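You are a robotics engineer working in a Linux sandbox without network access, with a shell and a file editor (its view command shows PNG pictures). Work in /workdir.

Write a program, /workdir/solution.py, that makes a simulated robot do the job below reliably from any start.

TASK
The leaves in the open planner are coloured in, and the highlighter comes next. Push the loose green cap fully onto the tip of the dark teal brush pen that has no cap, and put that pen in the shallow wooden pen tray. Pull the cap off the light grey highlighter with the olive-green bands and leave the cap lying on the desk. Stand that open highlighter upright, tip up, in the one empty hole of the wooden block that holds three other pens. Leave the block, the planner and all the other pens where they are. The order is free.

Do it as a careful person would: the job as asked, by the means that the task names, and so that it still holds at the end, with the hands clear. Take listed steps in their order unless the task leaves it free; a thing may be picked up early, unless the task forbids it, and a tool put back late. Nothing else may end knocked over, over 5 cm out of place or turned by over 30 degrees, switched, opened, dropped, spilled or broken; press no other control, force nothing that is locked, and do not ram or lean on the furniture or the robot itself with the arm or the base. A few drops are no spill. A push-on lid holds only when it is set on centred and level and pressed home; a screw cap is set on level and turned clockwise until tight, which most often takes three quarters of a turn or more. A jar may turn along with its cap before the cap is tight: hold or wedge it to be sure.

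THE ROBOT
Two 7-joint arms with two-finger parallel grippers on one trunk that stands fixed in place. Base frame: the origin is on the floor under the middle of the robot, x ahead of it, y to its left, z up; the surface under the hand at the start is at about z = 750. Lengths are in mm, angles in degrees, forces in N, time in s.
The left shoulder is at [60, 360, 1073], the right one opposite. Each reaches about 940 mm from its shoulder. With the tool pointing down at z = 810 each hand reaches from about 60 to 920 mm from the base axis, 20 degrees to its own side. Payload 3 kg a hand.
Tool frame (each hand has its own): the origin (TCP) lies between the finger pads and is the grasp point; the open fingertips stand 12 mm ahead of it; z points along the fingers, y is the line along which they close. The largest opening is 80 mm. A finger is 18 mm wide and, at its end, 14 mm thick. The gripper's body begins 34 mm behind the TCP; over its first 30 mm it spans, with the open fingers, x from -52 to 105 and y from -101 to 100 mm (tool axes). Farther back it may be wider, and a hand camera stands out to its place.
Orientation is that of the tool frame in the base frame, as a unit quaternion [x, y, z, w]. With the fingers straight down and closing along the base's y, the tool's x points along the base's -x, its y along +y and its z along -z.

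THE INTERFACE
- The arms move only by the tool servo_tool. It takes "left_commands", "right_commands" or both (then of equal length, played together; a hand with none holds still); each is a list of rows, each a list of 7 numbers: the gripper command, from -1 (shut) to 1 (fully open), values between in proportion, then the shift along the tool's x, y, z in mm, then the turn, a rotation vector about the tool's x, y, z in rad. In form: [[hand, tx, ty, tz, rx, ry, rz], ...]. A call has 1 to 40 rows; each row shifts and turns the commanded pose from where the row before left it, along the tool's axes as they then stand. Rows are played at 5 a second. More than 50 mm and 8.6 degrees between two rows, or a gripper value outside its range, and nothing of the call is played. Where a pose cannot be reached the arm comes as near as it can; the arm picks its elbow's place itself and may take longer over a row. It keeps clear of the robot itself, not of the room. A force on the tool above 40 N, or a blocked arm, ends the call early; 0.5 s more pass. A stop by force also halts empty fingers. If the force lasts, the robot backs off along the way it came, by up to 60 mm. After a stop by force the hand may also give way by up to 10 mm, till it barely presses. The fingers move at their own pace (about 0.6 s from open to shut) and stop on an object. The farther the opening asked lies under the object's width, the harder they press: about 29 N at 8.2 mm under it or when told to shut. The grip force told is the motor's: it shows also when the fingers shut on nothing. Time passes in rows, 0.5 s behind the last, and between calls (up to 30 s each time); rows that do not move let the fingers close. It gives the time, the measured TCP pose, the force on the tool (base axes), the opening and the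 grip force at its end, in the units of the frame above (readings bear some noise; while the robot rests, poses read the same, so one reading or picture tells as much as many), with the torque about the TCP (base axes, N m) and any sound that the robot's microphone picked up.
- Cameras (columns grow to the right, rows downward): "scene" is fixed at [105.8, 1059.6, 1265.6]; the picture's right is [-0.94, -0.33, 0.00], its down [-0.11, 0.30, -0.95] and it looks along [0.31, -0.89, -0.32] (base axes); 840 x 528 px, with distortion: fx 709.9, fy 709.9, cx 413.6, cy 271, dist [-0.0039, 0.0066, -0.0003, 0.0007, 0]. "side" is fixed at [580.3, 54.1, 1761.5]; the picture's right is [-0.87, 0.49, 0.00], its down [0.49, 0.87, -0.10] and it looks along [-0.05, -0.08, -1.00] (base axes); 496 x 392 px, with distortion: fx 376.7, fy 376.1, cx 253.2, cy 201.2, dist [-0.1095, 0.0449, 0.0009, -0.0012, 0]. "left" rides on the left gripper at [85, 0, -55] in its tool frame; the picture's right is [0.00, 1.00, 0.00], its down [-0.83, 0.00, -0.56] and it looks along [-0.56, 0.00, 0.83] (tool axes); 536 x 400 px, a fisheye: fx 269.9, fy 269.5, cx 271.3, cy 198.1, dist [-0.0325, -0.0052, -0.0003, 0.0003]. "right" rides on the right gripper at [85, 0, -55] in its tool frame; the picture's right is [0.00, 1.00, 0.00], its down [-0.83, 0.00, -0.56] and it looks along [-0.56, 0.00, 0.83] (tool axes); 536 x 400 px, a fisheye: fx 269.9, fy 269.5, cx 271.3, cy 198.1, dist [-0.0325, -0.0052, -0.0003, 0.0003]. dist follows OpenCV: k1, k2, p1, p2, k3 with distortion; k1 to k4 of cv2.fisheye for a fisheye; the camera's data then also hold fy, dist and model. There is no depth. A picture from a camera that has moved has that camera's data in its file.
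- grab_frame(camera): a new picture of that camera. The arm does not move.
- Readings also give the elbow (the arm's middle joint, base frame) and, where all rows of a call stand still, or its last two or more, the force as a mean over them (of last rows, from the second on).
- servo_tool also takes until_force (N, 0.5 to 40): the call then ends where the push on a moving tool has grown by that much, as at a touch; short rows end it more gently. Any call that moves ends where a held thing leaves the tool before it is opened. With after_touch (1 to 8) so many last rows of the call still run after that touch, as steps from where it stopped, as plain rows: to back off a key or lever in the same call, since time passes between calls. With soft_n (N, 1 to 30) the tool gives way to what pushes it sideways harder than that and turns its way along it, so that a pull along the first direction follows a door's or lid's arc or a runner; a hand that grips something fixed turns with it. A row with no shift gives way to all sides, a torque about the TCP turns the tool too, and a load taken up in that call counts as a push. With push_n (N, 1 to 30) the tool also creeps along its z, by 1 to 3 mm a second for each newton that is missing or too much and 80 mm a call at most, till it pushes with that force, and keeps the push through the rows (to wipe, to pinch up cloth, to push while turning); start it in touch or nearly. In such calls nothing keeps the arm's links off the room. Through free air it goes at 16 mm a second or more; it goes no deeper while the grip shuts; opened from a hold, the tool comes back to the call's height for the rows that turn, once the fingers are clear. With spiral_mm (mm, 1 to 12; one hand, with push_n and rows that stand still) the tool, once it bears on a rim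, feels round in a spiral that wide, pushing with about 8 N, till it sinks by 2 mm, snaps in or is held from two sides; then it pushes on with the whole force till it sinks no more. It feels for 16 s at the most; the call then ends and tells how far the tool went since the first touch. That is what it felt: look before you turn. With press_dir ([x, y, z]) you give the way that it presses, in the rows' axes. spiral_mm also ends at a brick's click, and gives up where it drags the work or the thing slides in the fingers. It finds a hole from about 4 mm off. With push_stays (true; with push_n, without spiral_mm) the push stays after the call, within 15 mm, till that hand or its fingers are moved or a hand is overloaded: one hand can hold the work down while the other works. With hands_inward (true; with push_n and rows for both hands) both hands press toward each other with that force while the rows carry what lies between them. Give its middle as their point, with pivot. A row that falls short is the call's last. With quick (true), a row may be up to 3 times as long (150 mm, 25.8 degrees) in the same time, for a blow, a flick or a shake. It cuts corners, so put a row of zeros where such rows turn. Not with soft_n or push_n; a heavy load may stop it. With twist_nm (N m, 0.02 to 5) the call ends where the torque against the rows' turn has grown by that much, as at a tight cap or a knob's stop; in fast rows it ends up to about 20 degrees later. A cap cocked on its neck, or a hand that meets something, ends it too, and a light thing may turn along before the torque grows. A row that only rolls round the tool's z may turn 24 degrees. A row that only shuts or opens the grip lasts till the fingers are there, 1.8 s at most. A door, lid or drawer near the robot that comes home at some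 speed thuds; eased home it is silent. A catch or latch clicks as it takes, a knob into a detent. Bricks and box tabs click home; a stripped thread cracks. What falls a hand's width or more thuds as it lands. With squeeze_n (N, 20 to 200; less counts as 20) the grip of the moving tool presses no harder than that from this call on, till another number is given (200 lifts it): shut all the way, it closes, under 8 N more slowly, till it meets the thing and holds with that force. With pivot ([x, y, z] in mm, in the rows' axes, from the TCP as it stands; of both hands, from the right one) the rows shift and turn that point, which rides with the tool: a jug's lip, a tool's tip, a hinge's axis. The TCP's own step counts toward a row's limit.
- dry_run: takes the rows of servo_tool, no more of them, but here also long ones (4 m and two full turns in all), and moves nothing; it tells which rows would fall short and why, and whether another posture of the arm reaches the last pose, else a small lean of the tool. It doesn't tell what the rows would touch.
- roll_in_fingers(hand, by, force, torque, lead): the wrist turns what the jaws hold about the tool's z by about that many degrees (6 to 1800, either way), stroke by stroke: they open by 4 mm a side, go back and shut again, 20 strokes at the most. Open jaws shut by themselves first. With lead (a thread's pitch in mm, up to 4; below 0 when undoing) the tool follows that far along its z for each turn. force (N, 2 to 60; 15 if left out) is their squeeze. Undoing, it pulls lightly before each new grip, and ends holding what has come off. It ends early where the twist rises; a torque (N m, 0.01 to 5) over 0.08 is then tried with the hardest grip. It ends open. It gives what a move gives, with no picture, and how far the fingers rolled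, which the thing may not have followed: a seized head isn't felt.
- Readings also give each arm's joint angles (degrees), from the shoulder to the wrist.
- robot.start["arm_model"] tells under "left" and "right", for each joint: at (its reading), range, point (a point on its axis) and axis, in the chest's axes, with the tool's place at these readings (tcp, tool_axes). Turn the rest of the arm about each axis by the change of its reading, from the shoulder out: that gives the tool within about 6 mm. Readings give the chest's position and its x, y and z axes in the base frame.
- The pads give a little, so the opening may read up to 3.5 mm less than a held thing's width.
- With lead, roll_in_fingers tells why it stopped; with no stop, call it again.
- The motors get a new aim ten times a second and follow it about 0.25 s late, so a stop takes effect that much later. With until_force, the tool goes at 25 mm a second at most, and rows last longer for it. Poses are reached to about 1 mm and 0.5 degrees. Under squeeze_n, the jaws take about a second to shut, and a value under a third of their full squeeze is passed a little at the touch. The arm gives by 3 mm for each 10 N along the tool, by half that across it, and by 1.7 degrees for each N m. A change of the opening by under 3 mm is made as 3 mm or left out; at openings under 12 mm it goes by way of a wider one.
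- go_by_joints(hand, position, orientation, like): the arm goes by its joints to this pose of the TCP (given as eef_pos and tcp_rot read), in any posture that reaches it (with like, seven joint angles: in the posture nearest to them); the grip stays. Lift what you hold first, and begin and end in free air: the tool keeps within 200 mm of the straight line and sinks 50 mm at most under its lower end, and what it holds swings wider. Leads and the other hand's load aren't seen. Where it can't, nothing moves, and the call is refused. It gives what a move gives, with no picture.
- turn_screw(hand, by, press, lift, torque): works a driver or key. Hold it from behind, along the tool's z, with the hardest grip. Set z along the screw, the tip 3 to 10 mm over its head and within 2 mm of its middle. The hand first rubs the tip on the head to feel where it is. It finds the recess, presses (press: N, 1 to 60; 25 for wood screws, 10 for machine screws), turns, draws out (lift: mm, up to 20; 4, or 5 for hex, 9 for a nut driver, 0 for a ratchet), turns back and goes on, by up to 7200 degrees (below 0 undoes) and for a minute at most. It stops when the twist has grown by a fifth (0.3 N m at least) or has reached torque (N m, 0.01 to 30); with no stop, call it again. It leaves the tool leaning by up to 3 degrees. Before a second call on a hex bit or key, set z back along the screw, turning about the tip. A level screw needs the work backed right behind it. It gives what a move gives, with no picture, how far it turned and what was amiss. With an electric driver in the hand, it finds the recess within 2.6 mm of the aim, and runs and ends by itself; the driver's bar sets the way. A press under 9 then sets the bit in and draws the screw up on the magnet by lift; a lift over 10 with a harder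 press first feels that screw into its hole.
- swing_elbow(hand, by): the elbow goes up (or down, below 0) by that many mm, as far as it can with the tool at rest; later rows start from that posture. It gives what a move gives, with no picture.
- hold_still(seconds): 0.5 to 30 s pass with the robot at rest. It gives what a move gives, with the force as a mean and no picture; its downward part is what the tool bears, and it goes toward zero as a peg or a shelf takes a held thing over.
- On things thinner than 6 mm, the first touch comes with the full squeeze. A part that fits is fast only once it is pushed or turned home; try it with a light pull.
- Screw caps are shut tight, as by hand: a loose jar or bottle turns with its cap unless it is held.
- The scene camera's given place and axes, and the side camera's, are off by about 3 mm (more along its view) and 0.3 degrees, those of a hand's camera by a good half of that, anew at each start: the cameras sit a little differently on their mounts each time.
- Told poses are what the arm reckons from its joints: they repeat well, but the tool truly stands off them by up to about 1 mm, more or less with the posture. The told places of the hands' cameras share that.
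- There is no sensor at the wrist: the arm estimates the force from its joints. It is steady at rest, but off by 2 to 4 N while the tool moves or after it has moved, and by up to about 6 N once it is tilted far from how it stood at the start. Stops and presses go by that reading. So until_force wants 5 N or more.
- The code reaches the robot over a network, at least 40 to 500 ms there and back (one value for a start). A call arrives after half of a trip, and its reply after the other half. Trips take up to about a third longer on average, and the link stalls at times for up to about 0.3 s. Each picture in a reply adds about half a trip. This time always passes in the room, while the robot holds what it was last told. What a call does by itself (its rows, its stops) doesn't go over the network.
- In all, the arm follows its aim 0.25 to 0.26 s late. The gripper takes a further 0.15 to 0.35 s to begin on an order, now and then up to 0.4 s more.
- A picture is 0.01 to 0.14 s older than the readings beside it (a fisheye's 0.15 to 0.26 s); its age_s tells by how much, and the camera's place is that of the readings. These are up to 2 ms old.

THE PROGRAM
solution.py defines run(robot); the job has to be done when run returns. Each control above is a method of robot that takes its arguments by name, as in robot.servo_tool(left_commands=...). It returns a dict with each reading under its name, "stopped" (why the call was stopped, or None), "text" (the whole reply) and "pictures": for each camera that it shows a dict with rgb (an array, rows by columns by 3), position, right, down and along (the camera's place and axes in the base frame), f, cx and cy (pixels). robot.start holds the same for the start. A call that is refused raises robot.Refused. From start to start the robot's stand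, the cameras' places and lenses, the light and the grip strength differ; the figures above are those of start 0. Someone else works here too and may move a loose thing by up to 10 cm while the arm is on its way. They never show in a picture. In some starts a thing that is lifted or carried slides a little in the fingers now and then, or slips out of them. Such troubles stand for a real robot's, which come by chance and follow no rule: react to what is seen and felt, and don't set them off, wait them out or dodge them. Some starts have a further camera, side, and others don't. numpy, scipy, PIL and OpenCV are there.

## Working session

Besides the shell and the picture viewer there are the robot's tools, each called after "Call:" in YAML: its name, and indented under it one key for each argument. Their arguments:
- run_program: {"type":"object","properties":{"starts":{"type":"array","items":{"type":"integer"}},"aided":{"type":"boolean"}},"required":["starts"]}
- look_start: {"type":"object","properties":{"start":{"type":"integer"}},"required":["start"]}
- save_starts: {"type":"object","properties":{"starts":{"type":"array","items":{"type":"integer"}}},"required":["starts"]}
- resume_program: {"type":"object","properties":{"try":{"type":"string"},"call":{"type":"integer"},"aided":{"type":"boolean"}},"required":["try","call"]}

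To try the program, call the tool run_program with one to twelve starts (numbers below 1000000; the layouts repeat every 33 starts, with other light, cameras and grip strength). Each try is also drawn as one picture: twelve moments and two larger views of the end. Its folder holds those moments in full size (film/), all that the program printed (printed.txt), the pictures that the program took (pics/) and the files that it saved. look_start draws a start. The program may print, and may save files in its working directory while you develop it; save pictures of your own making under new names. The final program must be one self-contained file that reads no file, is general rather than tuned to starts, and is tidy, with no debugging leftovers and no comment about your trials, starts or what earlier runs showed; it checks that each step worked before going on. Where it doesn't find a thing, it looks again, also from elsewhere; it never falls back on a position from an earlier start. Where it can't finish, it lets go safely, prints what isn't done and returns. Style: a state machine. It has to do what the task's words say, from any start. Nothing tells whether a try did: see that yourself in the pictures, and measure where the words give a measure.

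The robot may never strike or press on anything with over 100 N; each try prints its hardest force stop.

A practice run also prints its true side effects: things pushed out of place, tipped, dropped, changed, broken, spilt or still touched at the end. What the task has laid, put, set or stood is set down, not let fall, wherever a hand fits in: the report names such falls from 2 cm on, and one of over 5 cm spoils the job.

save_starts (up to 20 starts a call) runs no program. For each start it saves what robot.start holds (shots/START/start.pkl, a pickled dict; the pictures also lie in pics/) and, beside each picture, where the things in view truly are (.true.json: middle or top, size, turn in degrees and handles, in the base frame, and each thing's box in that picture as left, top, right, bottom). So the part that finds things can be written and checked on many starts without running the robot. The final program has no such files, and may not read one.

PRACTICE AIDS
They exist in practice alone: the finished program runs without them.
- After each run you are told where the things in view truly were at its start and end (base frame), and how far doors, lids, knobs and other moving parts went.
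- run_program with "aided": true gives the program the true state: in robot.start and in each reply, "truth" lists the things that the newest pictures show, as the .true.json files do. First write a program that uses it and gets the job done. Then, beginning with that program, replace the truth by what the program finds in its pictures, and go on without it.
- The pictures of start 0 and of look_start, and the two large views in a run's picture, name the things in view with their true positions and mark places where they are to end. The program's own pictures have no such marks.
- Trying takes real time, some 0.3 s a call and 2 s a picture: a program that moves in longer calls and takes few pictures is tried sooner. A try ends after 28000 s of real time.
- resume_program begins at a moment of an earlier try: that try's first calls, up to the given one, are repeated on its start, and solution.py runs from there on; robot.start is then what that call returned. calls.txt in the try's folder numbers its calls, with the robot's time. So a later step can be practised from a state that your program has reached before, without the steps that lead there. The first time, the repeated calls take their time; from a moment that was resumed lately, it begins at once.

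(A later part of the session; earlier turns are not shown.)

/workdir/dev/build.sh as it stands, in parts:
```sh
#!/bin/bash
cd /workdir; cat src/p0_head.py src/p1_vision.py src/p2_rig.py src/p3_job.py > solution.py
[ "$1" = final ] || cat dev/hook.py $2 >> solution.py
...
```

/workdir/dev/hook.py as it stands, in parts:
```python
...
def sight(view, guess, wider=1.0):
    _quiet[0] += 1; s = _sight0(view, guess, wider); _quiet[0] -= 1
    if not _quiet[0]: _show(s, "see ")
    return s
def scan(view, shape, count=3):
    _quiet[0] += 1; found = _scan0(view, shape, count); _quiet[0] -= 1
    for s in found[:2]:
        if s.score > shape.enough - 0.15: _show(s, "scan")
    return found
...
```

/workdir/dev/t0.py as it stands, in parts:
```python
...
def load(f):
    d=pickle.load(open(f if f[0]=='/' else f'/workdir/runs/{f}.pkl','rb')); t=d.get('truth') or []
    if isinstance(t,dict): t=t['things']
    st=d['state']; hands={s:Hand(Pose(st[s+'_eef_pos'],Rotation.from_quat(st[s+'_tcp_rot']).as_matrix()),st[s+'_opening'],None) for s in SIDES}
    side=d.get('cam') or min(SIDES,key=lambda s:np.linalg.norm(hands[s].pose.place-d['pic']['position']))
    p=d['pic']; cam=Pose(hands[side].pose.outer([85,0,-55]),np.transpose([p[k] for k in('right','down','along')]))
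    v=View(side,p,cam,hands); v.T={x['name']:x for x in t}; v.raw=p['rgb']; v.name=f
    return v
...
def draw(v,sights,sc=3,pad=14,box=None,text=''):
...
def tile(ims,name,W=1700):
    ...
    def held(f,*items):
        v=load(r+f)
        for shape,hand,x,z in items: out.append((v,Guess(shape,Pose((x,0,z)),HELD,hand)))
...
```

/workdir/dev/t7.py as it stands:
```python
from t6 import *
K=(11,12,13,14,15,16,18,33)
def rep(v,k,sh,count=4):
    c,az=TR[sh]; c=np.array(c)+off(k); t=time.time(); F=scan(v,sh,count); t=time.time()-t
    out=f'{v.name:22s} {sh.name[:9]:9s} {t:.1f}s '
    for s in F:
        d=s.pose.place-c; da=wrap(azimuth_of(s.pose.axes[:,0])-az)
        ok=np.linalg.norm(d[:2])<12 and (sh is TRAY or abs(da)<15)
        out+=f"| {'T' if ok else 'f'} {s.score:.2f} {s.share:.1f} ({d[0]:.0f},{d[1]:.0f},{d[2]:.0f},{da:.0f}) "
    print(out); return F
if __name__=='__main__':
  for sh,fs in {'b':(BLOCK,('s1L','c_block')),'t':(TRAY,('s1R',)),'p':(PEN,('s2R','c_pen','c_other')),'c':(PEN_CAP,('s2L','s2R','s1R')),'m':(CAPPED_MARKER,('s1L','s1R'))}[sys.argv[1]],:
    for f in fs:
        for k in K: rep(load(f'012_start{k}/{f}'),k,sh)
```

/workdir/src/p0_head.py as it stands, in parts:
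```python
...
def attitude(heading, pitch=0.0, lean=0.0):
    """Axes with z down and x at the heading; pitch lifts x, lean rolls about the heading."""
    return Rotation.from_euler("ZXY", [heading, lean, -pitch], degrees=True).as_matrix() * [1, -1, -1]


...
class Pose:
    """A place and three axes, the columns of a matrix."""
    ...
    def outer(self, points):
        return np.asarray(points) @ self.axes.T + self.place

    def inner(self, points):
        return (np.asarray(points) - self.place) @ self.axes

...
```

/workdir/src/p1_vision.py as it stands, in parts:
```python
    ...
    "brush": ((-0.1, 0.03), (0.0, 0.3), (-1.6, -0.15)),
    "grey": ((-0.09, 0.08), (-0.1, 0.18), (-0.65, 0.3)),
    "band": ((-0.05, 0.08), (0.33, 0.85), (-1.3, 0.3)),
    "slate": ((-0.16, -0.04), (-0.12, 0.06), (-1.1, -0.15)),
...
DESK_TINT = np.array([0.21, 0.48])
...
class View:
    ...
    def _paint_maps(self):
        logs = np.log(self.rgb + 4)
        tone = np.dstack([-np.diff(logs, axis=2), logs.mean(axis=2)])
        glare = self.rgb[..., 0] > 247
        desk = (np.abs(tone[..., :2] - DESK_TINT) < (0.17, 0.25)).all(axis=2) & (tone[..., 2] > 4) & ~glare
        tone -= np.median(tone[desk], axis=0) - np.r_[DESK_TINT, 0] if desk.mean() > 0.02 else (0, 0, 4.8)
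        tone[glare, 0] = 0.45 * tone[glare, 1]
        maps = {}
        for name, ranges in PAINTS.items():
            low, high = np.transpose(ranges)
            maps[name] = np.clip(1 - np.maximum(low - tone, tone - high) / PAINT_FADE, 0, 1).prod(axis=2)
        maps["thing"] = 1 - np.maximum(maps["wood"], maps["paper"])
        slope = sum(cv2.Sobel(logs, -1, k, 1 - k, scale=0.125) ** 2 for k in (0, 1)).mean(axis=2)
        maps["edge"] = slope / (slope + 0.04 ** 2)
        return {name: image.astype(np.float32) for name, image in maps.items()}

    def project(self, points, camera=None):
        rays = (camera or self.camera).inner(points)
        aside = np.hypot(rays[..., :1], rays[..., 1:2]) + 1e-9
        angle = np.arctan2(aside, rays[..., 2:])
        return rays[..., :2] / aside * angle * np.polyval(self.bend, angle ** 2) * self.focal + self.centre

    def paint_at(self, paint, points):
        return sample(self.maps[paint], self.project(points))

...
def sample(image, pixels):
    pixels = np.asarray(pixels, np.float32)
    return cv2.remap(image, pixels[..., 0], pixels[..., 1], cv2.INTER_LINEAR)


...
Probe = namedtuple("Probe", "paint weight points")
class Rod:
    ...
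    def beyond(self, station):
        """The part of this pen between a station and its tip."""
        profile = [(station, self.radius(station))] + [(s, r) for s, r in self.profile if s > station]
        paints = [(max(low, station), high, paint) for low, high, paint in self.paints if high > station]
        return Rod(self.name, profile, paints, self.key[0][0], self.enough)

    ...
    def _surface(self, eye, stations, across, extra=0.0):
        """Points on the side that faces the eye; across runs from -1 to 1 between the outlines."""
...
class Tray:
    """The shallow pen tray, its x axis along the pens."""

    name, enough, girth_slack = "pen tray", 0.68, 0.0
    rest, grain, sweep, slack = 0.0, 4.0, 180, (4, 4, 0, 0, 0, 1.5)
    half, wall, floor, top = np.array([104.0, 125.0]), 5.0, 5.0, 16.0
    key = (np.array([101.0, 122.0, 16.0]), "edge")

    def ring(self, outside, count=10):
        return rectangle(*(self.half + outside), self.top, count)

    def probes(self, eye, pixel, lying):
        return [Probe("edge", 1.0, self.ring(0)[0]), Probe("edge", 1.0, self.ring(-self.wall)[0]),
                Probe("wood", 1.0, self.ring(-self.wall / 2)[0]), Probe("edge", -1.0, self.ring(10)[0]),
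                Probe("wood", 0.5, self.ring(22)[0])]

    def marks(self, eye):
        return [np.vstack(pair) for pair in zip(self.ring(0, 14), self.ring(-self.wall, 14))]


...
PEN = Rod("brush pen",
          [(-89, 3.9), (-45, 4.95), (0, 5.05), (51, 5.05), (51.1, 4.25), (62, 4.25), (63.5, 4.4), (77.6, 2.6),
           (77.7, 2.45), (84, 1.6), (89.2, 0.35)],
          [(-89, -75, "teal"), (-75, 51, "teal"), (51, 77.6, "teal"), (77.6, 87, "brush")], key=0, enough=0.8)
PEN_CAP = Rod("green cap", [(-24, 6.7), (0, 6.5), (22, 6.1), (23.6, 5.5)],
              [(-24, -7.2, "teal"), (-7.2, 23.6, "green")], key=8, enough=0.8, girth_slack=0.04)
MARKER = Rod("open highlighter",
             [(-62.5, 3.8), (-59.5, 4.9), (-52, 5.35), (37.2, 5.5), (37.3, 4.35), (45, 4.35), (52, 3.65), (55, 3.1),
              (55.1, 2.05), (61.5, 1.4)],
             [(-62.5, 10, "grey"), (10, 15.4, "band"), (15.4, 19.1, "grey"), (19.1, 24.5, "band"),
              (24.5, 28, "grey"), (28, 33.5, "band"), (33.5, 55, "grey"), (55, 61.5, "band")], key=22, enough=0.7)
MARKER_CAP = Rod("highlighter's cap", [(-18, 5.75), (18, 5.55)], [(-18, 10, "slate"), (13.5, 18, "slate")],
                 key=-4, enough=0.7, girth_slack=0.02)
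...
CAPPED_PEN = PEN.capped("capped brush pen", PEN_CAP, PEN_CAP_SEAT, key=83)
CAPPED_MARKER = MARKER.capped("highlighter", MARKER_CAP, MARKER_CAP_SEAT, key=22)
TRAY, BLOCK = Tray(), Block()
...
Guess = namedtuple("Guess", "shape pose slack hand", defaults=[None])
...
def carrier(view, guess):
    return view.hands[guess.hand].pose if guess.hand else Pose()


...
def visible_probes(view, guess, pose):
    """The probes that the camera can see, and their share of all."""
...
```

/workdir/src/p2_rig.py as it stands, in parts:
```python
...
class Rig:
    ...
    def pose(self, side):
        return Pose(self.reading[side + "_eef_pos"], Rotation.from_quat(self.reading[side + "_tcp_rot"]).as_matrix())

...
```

```bash
cd /workdir/dev && cat t8.py t9.py | head -50; cat >> t0.py <<'E'
SHAPES={s.name:s for s in(PEN,PEN_CAP,MARKER,MARKER_CAP,CAPPED_PEN,CAPPED_MARKER)}
def V(run,n):
    f=f'/workdir/runs/{run}/v{n:02d}.pkl'; v=load(f); L=pickle.load(open(f,'rb'))['loads']; v.n=n
    for side,l in L.items():
        if l: v.hands[side]=v.hands[side]._replace(load=held(SHAPES[l[0]],side,Pose(l[1],l[2])))
    return v
def groups_of(s):
    g,_=visible_probes(s.view,s.guess,s.pose); P=carrier(s.view,s.guess)*s.pose
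    return ' '.join(f"{p.paint[:3]}{'+' if p.weight>0 else '-'}{s.view.paint_at(p.paint,P.outer(p.points)[None]).mean():.2f}" for p in g)
def tone_of(v):
    logs=np.log(v.rgb+4); tone=np.dstack([-np.diff(logs,axis=2),logs.mean(axis=2)]); glare=v.rgb[...,0]>247
    desk=(np.abs(tone[...,:2]-DESK_TINT)<(0.17,0.25)).all(axis=2)&(tone[...,2]>4)&~glare
    return (tone-(np.median(tone[desk],axis=0)-np.r_[DESK_TINT,0])).astype(np.float32)
def tones(s,st=None):
    g=s.guess; v=s.view; P=carrier(v,g)*s.pose
    st=np.array([(a+b)/2 for a,b,_ in g.shape.paints]) if st is None else st
    t=sample(tone_of(v),v.project(P.outer(g.shape._surface(P.inner(v.camera.place),st,(0,))))[None])[0]
    return ' '.join(f'({x[0]:.2f},{x[1]:.2f},{x[2]:.1f})' for x in t)
def raw(v): return np.ascontiguousarray(v.raw[:,:,::-1])
E
python3 - <<'E'
from t0 import *
ims=[]
v=V('013_start6',44); s=sight(v,Guess(MARKER.beyond(-6),Pose((570,256,816),attitude(270,90)),(3,3,3,0,3,3))); print(s.score,groups_of(s),'\n',tones(s)); ims+=[draw(v,[s],4,pad=30),raw(v)]
for n in(34,43):
    v=V('013_start6',n); s=sight(v,v.hands['left'].load); print(s.score,groups_of(s),'\n',tones(s)); ims+=[draw(v,[s],2,pad=30),raw(v)]
v=V('013_start6',38); s=scan(v,MARKER_CAP)[0]; print(s.score,groups_of(s),'\n',tones(s)); ims+=[draw(v,[s],6,pad=20)]
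tile(ims,'a')
E
```

```text
from t7 import *
def groups_of(s):
    g,_=visible_probes(s.view,s.guess,s.pose); P=carrier(s.view,s.guess)*s.pose
    return ' '.join(f"{'-' if x.weight<0 else ''}{x.paint[:3]}{s.view.paint_at(x.paint,P.outer(x.points)[None]).mean():.2f}" for x in g)
if __name__=='__main__':
  ims=[]
  for k in(12,15):
    for f,sh in(('s2R',PEN),('c_pen',PEN),('c_other',PEN),('c_block',BLOCK)):
        v=load(f'012_start{k}/{f}')
        for s in rep(v,k,sh,3): print('     ',groups_of(s)); ims.append(draw(v,[s],2,text='%.2f'%s.score))
  tile(ims,'a')
from t8 import *
def tone_of(v):
    logs=np.log(v.rgb+4); tone=np.dstack([-np.diff(logs,axis=2),logs.mean(axis=2)]); glare=v.rgb[...,0]>247
    desk=(np.abs(tone[...,:2]-DESK_TINT)<(0.17,0.25)).all(axis=2)&(tone[...,2]>4)&~glare
    tone-=np.median(tone[desk],axis=0)-np.r_[DESK_TINT,0]; return tone.astype(np.float32)
if __name__=='__main__':
  ims=[]
  for k in(11,12,14,18):
    for f in('s2R','c_pen'):
        v=load(f'012_start{k}/{f}'); c,az=TR[PEN]; s=sight(v,Guess(PEN,Pose(np.array(c)+off(k),attitude(az,8)),LIE)); T=tone_of(v)
        st=np.array([-95,-91,-87,70,75,79,82,85,88]); t=sample(T,v.project(s.pose.outer(st[:,None]*np.array([1.,0,0])))[None])[0]
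        print(k,f,' '.join(f'{a}:({x[0]:.2f},{x[1]:.2f},{x[2]:.1f})' for a,x in zip(st,t)))
    for f in('s1L','c_block'):
        v=load(f'012_start{k}/{f}'); c,az=TR[BLOCK]; s=sight(v,Guess(BLOCK,Pose(np.array(c)+off(k),turn(az*UP)),BLOCK.slack)); T=tone_of(v)
        print('   ',f,'%.2f'%s.score,groups_of(s)); t=sample(T,v.project(s.pose.outer(BLOCK.rim(4,1)[0]))[None])[0]; print('      rim',' '.join(f'({x[0]:.2f},{x[1]:.2f},{x[2]:.1f})' for x in t))
        t=sample(T,v.project(s.pose.outer(np.array([(x,0,z) for x in BLOCK.pens for z in(75,105,135)]+[BLOCK.hole])))[None])[0]; print('      pens',' '.join(f'({x[0]:.2f},{x[1]:.2f},{x[2]:.1f})' for x in t))
        im=draw(v,[s],4,pad=30); ims.append(im)
  tile(ims,'a')
0.5676921303176755 gre+0.65 gre-0.00 ban+0.25 ban-0.00 gre+0.00 gre-0.00 ban+0.21 ban-0.06 gre+0.00 gre-0.01 ban+0.09 ban-0.00 gre+0.79 gre-0.00 ban+0.43 ban-0.01 gre-0.04 ban-0.03 edg+0.95 
 (0.05,0.13,-0.7) (0.14,0.66,-0.8) (0.09,0.32,-0.6) (0.15,0.65,-0.8) (0.10,0.29,-0.5) (0.16,0.67,-0.8) (0.07,0.14,-0.5) (0.13,0.49,-0.3)
0.6645829761329118 gre+0.95 gre-0.00 ban+0.69 gre+0.47 ban+0.70 gre+0.67 ban+0.77 ban-0.00 gre+0.94 gre-1.00 sla+0.58 sla-0.19 sla+0.97 sla-0.00 sla-0.00 edg+0.76 
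 (0.00,0.09,-0.6) (0.11,0.68,-0.8) (0.03,0.17,-0.5) (0.09,0.69,-0.7) (0.04,0.15,-0.4) (0.11,0.72,-0.7) (0.01,0.09,-0.4) (-0.01,0.09,-1.0) (-0.06,0.02,-0.8)
0.7432969485022237 gre+0.91 gre-0.04 ban+0.37 ban-0.00 gre-0.00 ban-0.00 gre-0.00 ban-0.02 gre+0.95 gre-0.79 ban+0.11 ban-0.00 gre-0.00 ban-0.00 edg+0.94 
 (0.05,0.10,-0.5) (0.14,0.63,-0.9) (0.10,0.22,-0.7) (0.12,0.18,-0.8) (0.10,0.15,-0.9) (0.08,0.13,-1.0) (0.01,0.06,-0.6) (0.03,0.26,-0.3)
0.7408630357703223 sla+0.71 sla-0.00 sla+0.64 sla-0.00 sla-0.00 sla-0.00 edg+0.85 thi-0.00 thi-0.00 
 (-0.09,-0.04,-0.0) (-0.07,-0.01,-0.0)
```

View /workdir/view/a.png

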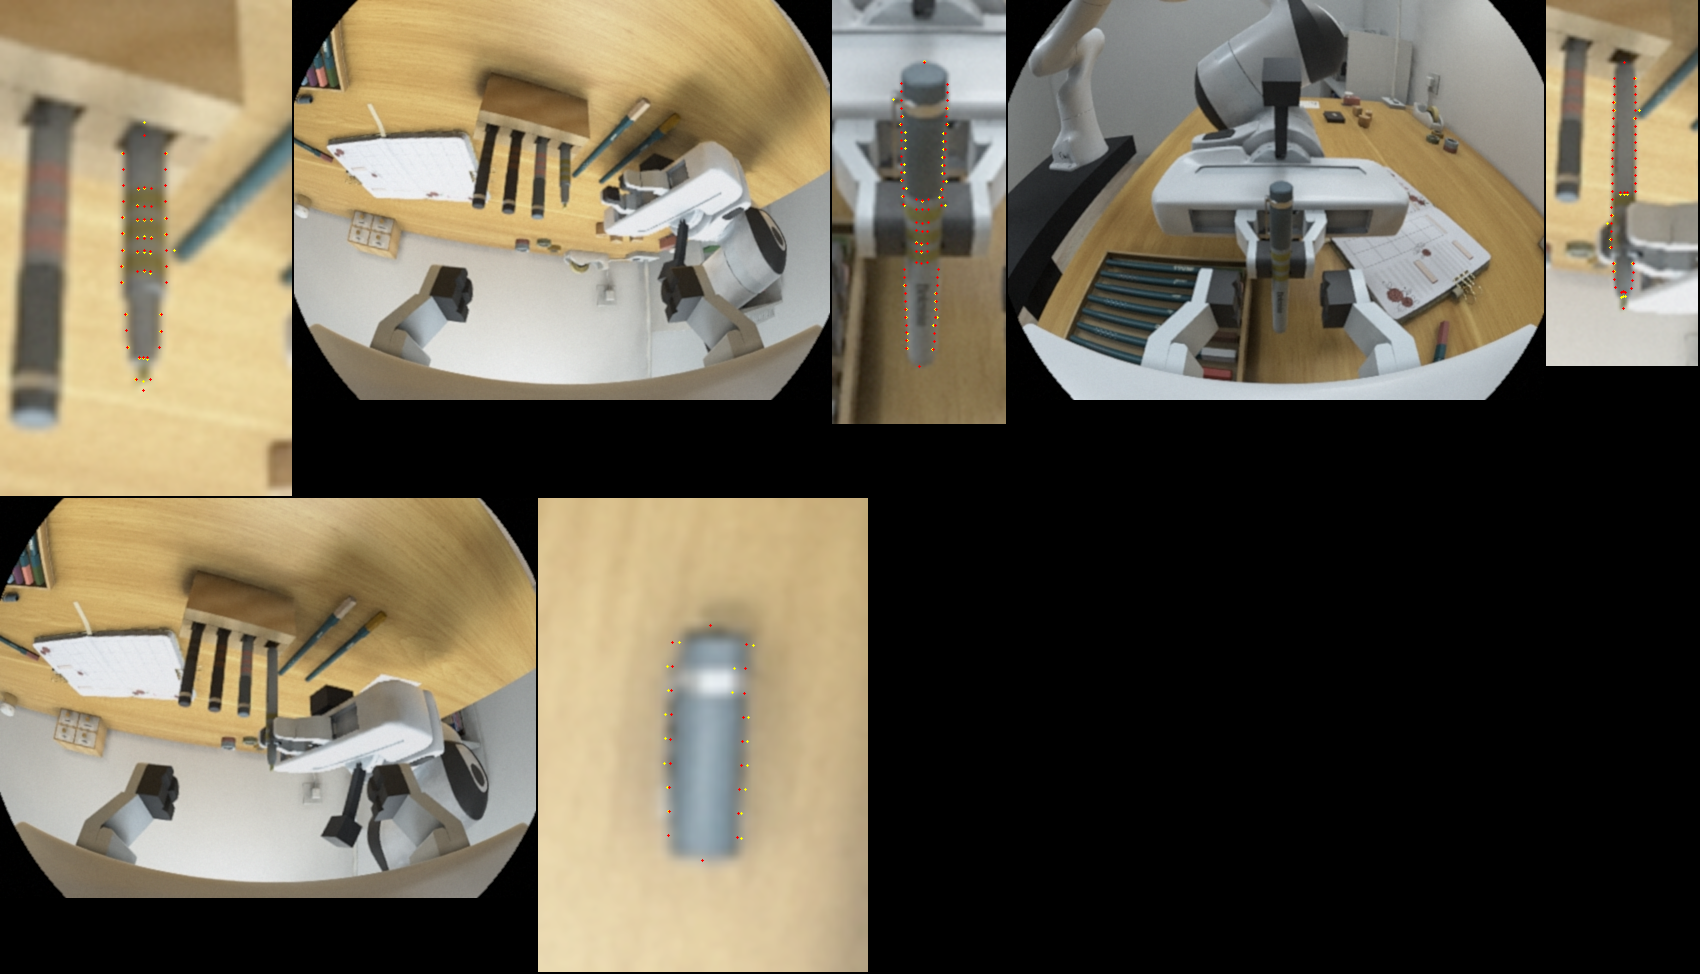

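```bash
cd /workdir/dev && python3 - <<'E'
from t0 import *
ims=[]
for run,n,c in(('013_start7',19,(450,-200,750)),('013_start7',20,(450,-200,750)),('013_start6',26,(500,-150,750)),('013_start6',27,(500,-150,750))):
    v=V(run,n); s=sight(v,Guess(TRAY,Pose(c),TRAY.slack)); print(s.score,s.pose.place,groups_of(s))
    t=s._replace(pose=Pose(c)); ims.append(draw(v,[t],2.6 if n in(19,26) else 1.8,pad=20))
tile(ims,'a')
D=pickle.load(open('/workdir/shots/0/start.pkl','rb')); print(D['arm_model']['right']['range'])
E
```

```text
0.7742804599835366 [ 445.1  -199.45  749.27] edg+0.68 edg+0.94 woo+0.74 edg-0.13 woo+0.97
0.8453307743213458 [ 449.84 -198.59  749.05] edg+0.72 edg+0.95 woo+0.89 edg-0.09 woo+1.00
0.8186021113957778 [ 498.04 -150.73  745.73] edg+0.92 edg+0.93 woo+0.69 edg-0.18 woo+1.00
0.8775734654200921 [ 498.91 -149.98  749.14] edg+0.88 edg+0.91 woo+0.88 edg-0.10 woo+1.00
[[-164.0, 164.0], [-99.0, 99.0], [-164.0, 164.0], [6.0, 174.0], [-164.0, 164.0], [-33.0, 179.0], [-209.0, 119.0]]
```

View /workdir/view/a.png

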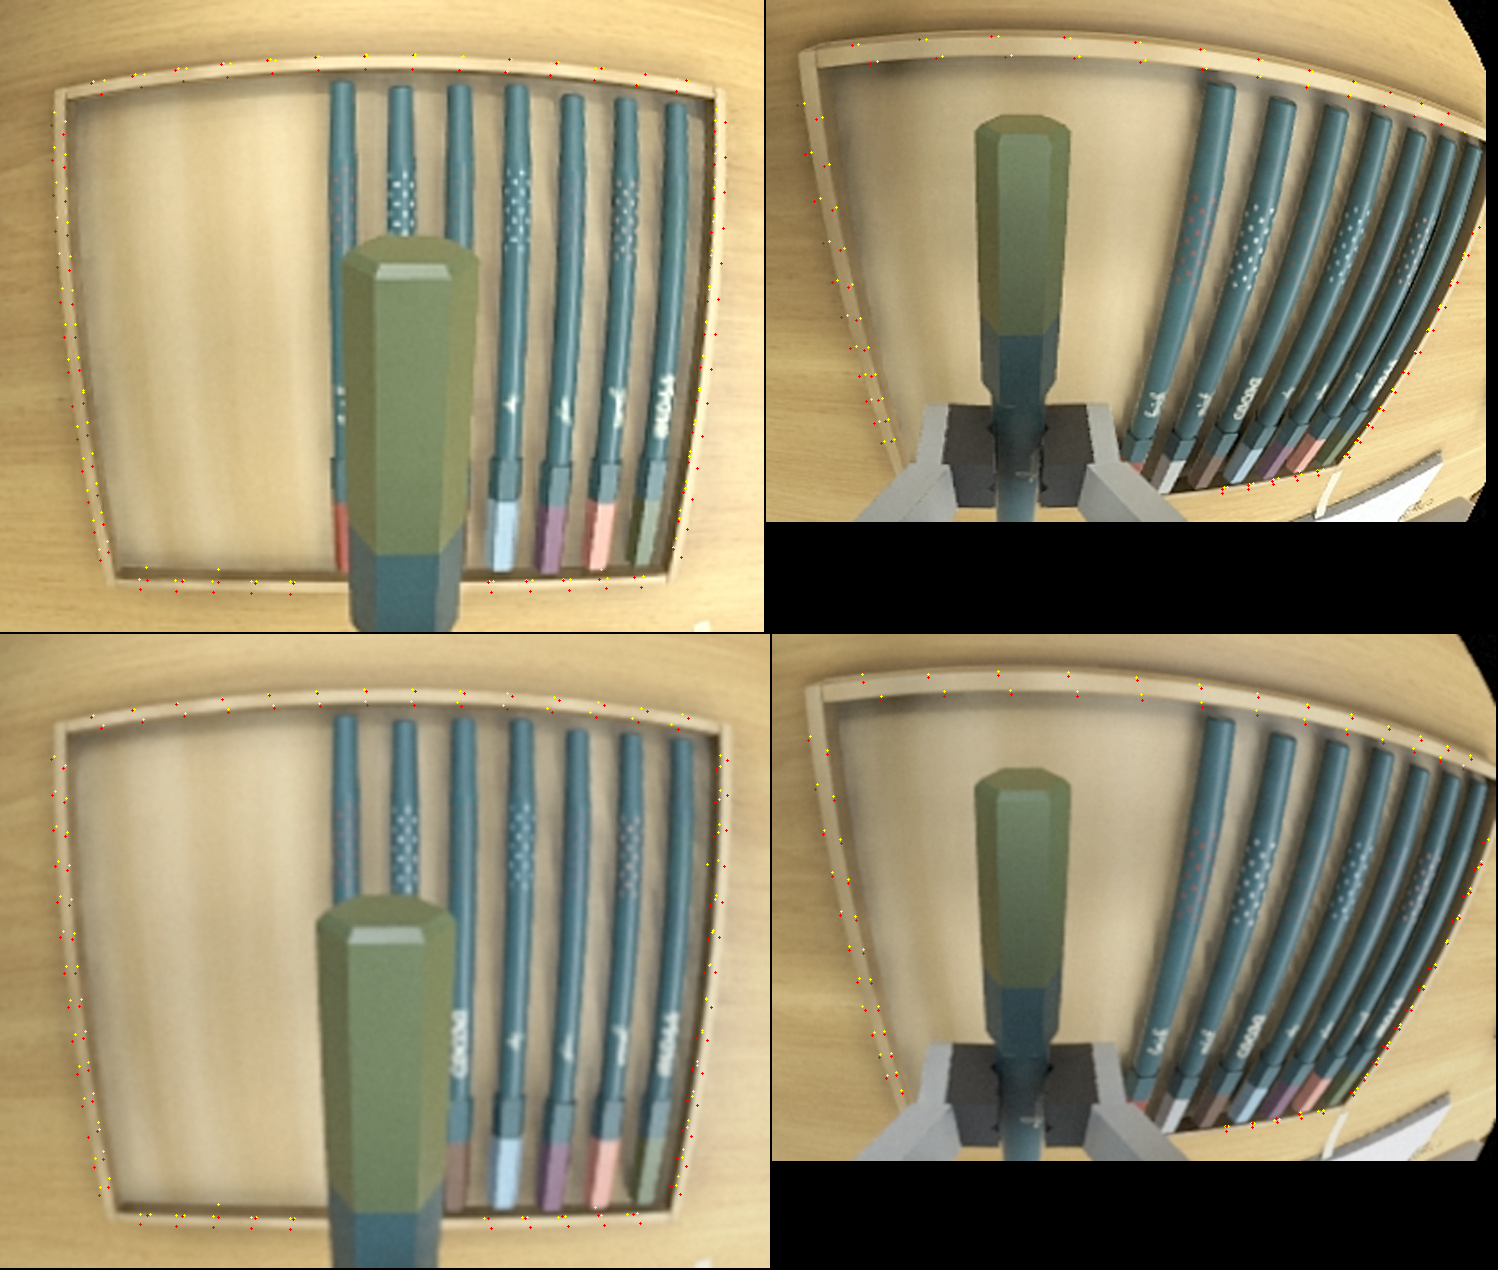

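```bash
cd /workdir && python3 - <<'E'
p='src/p1_vision.py'; s=open(p).read()
s=s.replace('''        maps["edge"] = slope / (slope + 0.04 ** 2)
''','''        maps["edge"] = slope / (slope + 0.04 ** 2)
        maps["shade"] = np.clip(0.3 + (cv2.GaussianBlur(tone[..., 2], (0, 0), 4) - tone[..., 2]) / 0.2, 0, 1)
''')
s=s.replace('''        return [Probe("edge", 1.0, self.ring(0)[0]), Probe("edge", 1.0, self.ring(-self.wall)[0]),
                Probe("wood", 1.0, self.ring(-self.wall / 2)[0]), Probe("edge", -1.0, self.ring(10)[0]),
                Probe("wood", 0.5, self.ring(22)[0])]

    def marks(self, eye):
        return [np.vstack(pair) for pair in zip(self.ring(0, 14), self.ring(-self.wall, 14))]
''','''        rim = self.ring(-self.wall / 2)[0]
        return [Probe("edge", 1.0, self.ring(-self.wall)[0]), Probe("shade", 1.0, self.ring(-self.wall - 2)[0]),
                Probe("wood", 0.7, rim), Probe("edge", 0.5, self.ring(0)[0]), Probe("shade", -1.0, rim),
                Probe("edge", -1.0, self.ring(10)[0]), Probe("wood", 0.5, self.ring(22)[0])]

    def marks(self, eye):
        return self.ring(-self.wall, 20)
''')
s=s.replace('key = (np.array([101.0, 122.0, 16.0]), "edge")','key = (np.array([99.0, 120.0, 16.0]), "edge")')
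s=s.replace('"grey": ((-0.09, 0.08), (-0.1, 0.18), (-0.65, 0.3))','"grey": ((-0.09, 0.09), (-0.1, 0.2), (-0.75, 0.3))')
s=s.replace('"band": ((-0.05, 0.08), (0.33, 0.85), (-1.3, 0.3))','"band": ((-0.05, 0.11), (0.33, 0.85), (-1.3, 0.3))')
open(p,'w').write(s)
E
cd dev; cat > t14.py <<'E'
from t0 import *
def off(k): return np.array((0,0,0) if k in(0,3,6,9,12,33,36,39) else (-50,-50,0) if k in(1,4,7,10,13,15,17,19,21,23,34,37) else (-50,0,0),float)
if __name__=='__main__':
  C=[(k,load(f'012_start{k}/{f}')) for k in(11,12,13,14,15,16,18,33) for f in('s1L','s1R','c_spot')]+[(k,V(f'013_start{k}',n)) for k,n in((7,19),(7,21),(6,26),(6,28))]
  for k,v in C:
    F=scan(v,TRAY); c=off(k)+(500,-150,750)
    print(k,v.name[-10:],' | '.join(f'{s.score:.2f}/{s.share:.2f} {(s.pose.place-c).round(1)}' for s in F), groups_of(F[0]) if F else '')
E
time python3 t14.py
```

```text
11 tart11/s1L 0.77/0.95 [ 0.5 -1.  -2.2] | 0.61/0.87 [  0.6 -25.1  -1.3] | 0.58/0.99 [22.5 21.   0.2] edg+0.94 sha+0.81 woo+1.00 edg+0.75 sha-0.02 edg-0.48 woo+1.00
11 tart11/s1R 0.84/1.00 [-0.7 -1.4  0.1] | 0.84/1.00 [-0.7 -1.4  0.1] | 0.54/1.00 [-0.7 23.8  0.1] edg+0.96 sha+0.98 woo+0.76 edg+0.83 sha-0.00 edg-0.27 woo+0.99
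11 t11/c_spot 0.79/0.93 [-1.9  1.3  0.6] | 0.79/0.93 [-1.9  1.3  0.6] | 0.52/0.99 [-1.9 30.7  0.6] edg+0.90 sha+0.84 woo+0.66 edg+0.79 sha-0.00 edg-0.18 woo+1.00
12 tart12/s1L 0.78/1.00 [-0.3 -0.8 -3.4] | 0.62/1.00 [-0.4 17.7 -1.2] | 0.58/0.99 [21.4 21.6 -0.4] edg+0.93 sha+0.75 woo+1.00 edg+0.74 sha-0.01 edg-0.36 woo+1.00
12 tart12/s1R 0.86/1.00 [-2.2 -4.6 -1.1] | 0.86/1.00 [-2.2 -4.6 -1.1] | 0.57/1.00 [-2.2 20.  -1.1] edg+0.96 sha+0.99 woo+0.79 edg+0.83 sha-0.00 edg-0.22 woo+1.00
12 t12/c_spot 0.81/0.95 [-4.1  2.2  0.6] | 0.81/0.95 [-4.1  2.2  0.6] | 0.52/1.00 [-4.  31.3  0.8] edg+0.93 sha+0.90 woo+0.73 edg+0.71 sha-0.00 edg-0.20 woo+1.00
13 tart13/s1L 0.74/0.79 [ 1.  -0.9 -4. ] | 0.67/0.85 [ 1.3 17.9 -3.2] edg+0.92 sha+0.78 woo+0.98 edg+0.74 sha-0.02 edg-0.51 woo+1.00
13 tart13/s1R 0.83/1.00 [-1.2  2.1  1. ] | 0.83/1.00 [-1.2  2.1  1. ] | 0.53/1.00 [-1.1 26.8  0.8] edg+0.97 sha+0.97 woo+0.74 edg+0.86 sha-0.00 edg-0.29 woo+0.98
13 t13/c_spot 0.75/0.84 [0.7 2.5 0.9] | 0.75/0.83 [0.7 2.5 0.9] | 0.55/0.95 [21.1 23.6  0.3] edg+0.91 sha+0.78 woo+0.58 edg+0.76 sha-0.00 edg-0.19 woo+1.00
14 tart14/s1L 0.76/0.94 [-2.4 -1.9 -0.9] | 0.63/0.98 [-2.2 13.5 -0.2] | 0.56/0.99 [19.  19.2  0. ] edg+0.96 sha+0.81 woo+0.99 edg+0.78 sha-0.03 edg-0.54 woo+1.00
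14 tart14/s1R 0.79/1.00 [-0.4 -0.3 -0.2] | 0.79/1.00 [-0.4 -0.3 -0.2] | 0.58/1.00 [ -0.4 -17.3  -0.5] edg+0.95 sha+0.95 woo+0.65 edg+0.76 sha-0.00 edg-0.29 woo+0.94
14 t14/c_spot 0.78/0.93 [ 0.  -1.1 -0.9] | 0.78/0.93 [ 0.1 -1.2 -0.9] | 0.53/1.00 [21.9 19.7 -0.2] edg+0.89 sha+0.81 woo+0.66 edg+0.77 sha-0.00 edg-0.16 woo+0.99
15 tart15/s1L 0.76/0.81 [-0.2 -0.  -5.3] | 0.67/0.87 [ 0.1 18.1 -4.4] | 0.51/0.88 [22.7  2.6 -0.7] edg+0.93 sha+0.79 woo+0.97 edg+0.86 sha-0.00 edg-0.54 woo+1.00
15 tart15/s1R 0.85/1.00 [-0.8  0.5  4.7] | 0.85/1.00 [-0.8  0.5  4.7] | 0.55/1.00 [18.2 22.8 -0.2] edg+0.98 sha+0.99 woo+0.74 edg+0.87 sha-0.00 edg-0.28 woo+0.99
15 t15/c_spot 0.76/0.80 [-1.1  1.2  4. ] | 0.76/0.80 [-1.1  1.2  4.2] | 0.57/0.79 [ -2.4 -29.1   2.8] edg+0.92 sha+0.80 woo+0.59 edg+0.76 sha-0.00 edg-0.21 woo+1.00
16 tart16/s1L 0.77/0.96 [ 0.8 -0.2  0.2] | 0.63/0.99 [ 0.9 14.6  0.8] | 0.62/0.89 [  0.8 -24.4   0.6] edg+0.96 sha+0.82 woo+0.98 edg+0.84 sha-0.03 edg-0.54 woo+1.00
16 tart16/s1R 0.82/1.00 [ 1.9 -0.3 -0. ] | 0.82/1.00 [ 1.9 -0.3 -0. ] | 0.51/1.00 [  1.9 -31.1   0.1] edg+0.95 sha+0.97 woo+0.73 edg+0.80 sha-0.00 edg-0.28 woo+0.97
16 t16/c_spot 0.78/0.93 [ 1.  -1.9  0.2] | 0.77/0.93 [ 1.  -1.9  0.2] | 0.57/0.95 [ 26.7 -20.2   4.3] edg+0.90 sha+0.82 woo+0.64 edg+0.77 sha-0.00 edg-0.18 woo+0.99
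18 tart18/s1L 0.77/0.94 [-1.1  0.6  1. ] | 0.65/0.98 [-1.  15.5  1.5] | 0.59/0.94 [ 19.4 -22.8  -0.4] edg+0.97 sha+0.84 woo+0.93 edg+0.84 sha-0.00 edg-0.54 woo+1.00
18 tart18/s1R 0.83/1.00 [-1.4 -1.   4. ] | 0.83/1.00 [-1.4 -1.1  4. ] | 0.54/1.00 [-1.3 19.7  3.6] edg+0.97 sha+0.99 woo+0.73 edg+0.85 sha-0.00 edg-0.31 woo+0.96
18 t18/c_spot 0.77/0.93 [-1.5  2.8  3.8] | 0.77/0.93 [-1.5  2.8  3.8] | 0.51/0.99 [-2.  31.4  2.8] edg+0.91 sha+0.82 woo+0.64 edg+0.78 sha-0.00 edg-0.21 woo+0.99
33 tart33/s1L 0.79/1.00 [ 1.   0.3 -2.1] | 0.64/0.98 [  1.  -24.3  -1.2] | 0.57/0.99 [22.2 22.  -0.1] edg+0.94 sha+0.75 woo+1.00 edg+0.84 sha-0.00 edg-0.38 woo+1.00
33 tart33/s1R 0.86/1.00 [-0.9 -2.7 -3.8] | 0.86/1.00 [-0.9 -2.7 -3.8] | 0.65/1.00 [ -1.  -19.7  -3.6] edg+0.94 sha+0.97 woo+0.84 edg+0.81 sha-0.00 edg-0.20 woo+0.99
33 t33/c_spot 0.80/0.95 [-2.6  1.3 -3.1] | 0.80/0.95 [-2.6  1.3 -3.1] | 0.54/1.00 [22.1 20.6  1.1] edg+0.91 sha+0.85 woo+0.76 edg+0.70 sha-0.00 edg-0.19 woo+1.00
7 t7/v19.pkl 0.83/0.95 [-0.5  0.6 -0.2] | 0.83/0.95 [-0.5  0.6 -0.2] | 0.59/0.82 [ 20.7 -20.1   0.7] edg+0.98 sha+1.00 woo+0.63 edg+0.79 sha-0.00 edg-0.21 woo+0.96
7 t7/v21.pkl 0.82/1.00 [-0.7  0.1 -0.4] | 0.82/1.00 [-0.7  0.1 -0.4] | 0.67/1.00 [-0.7 43.9 -0.2] edg+0.96 sha+0.94 woo+0.60 edg+0.83 sha-0.00 edg-0.20 woo+1.00
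6 t6/v26.pkl 0.89/0.94 [-1.   1.5  1.2] | 0.89/0.94 [-1.   1.5  1.2] | 0.59/0.92 [ -1.  -35.7   1.2] edg+0.97 sha+1.00 woo+0.85 edg+0.77 sha-0.00 edg-0.16 woo+1.00
6 t6/v28.pkl 0.83/1.00 [-1.3  1.4  1.4] | 0.83/1.00 [-1.3  1.4  1.4] | 0.68/0.93 [19.4 23.8  0.3] edg+0.94 sha+0.93 woo+0.69 edg+0.76 sha-0.00 edg-0.17 woo+1.00
real	0m59.103s
user	0m56.501s
sys	0m1.469s
```

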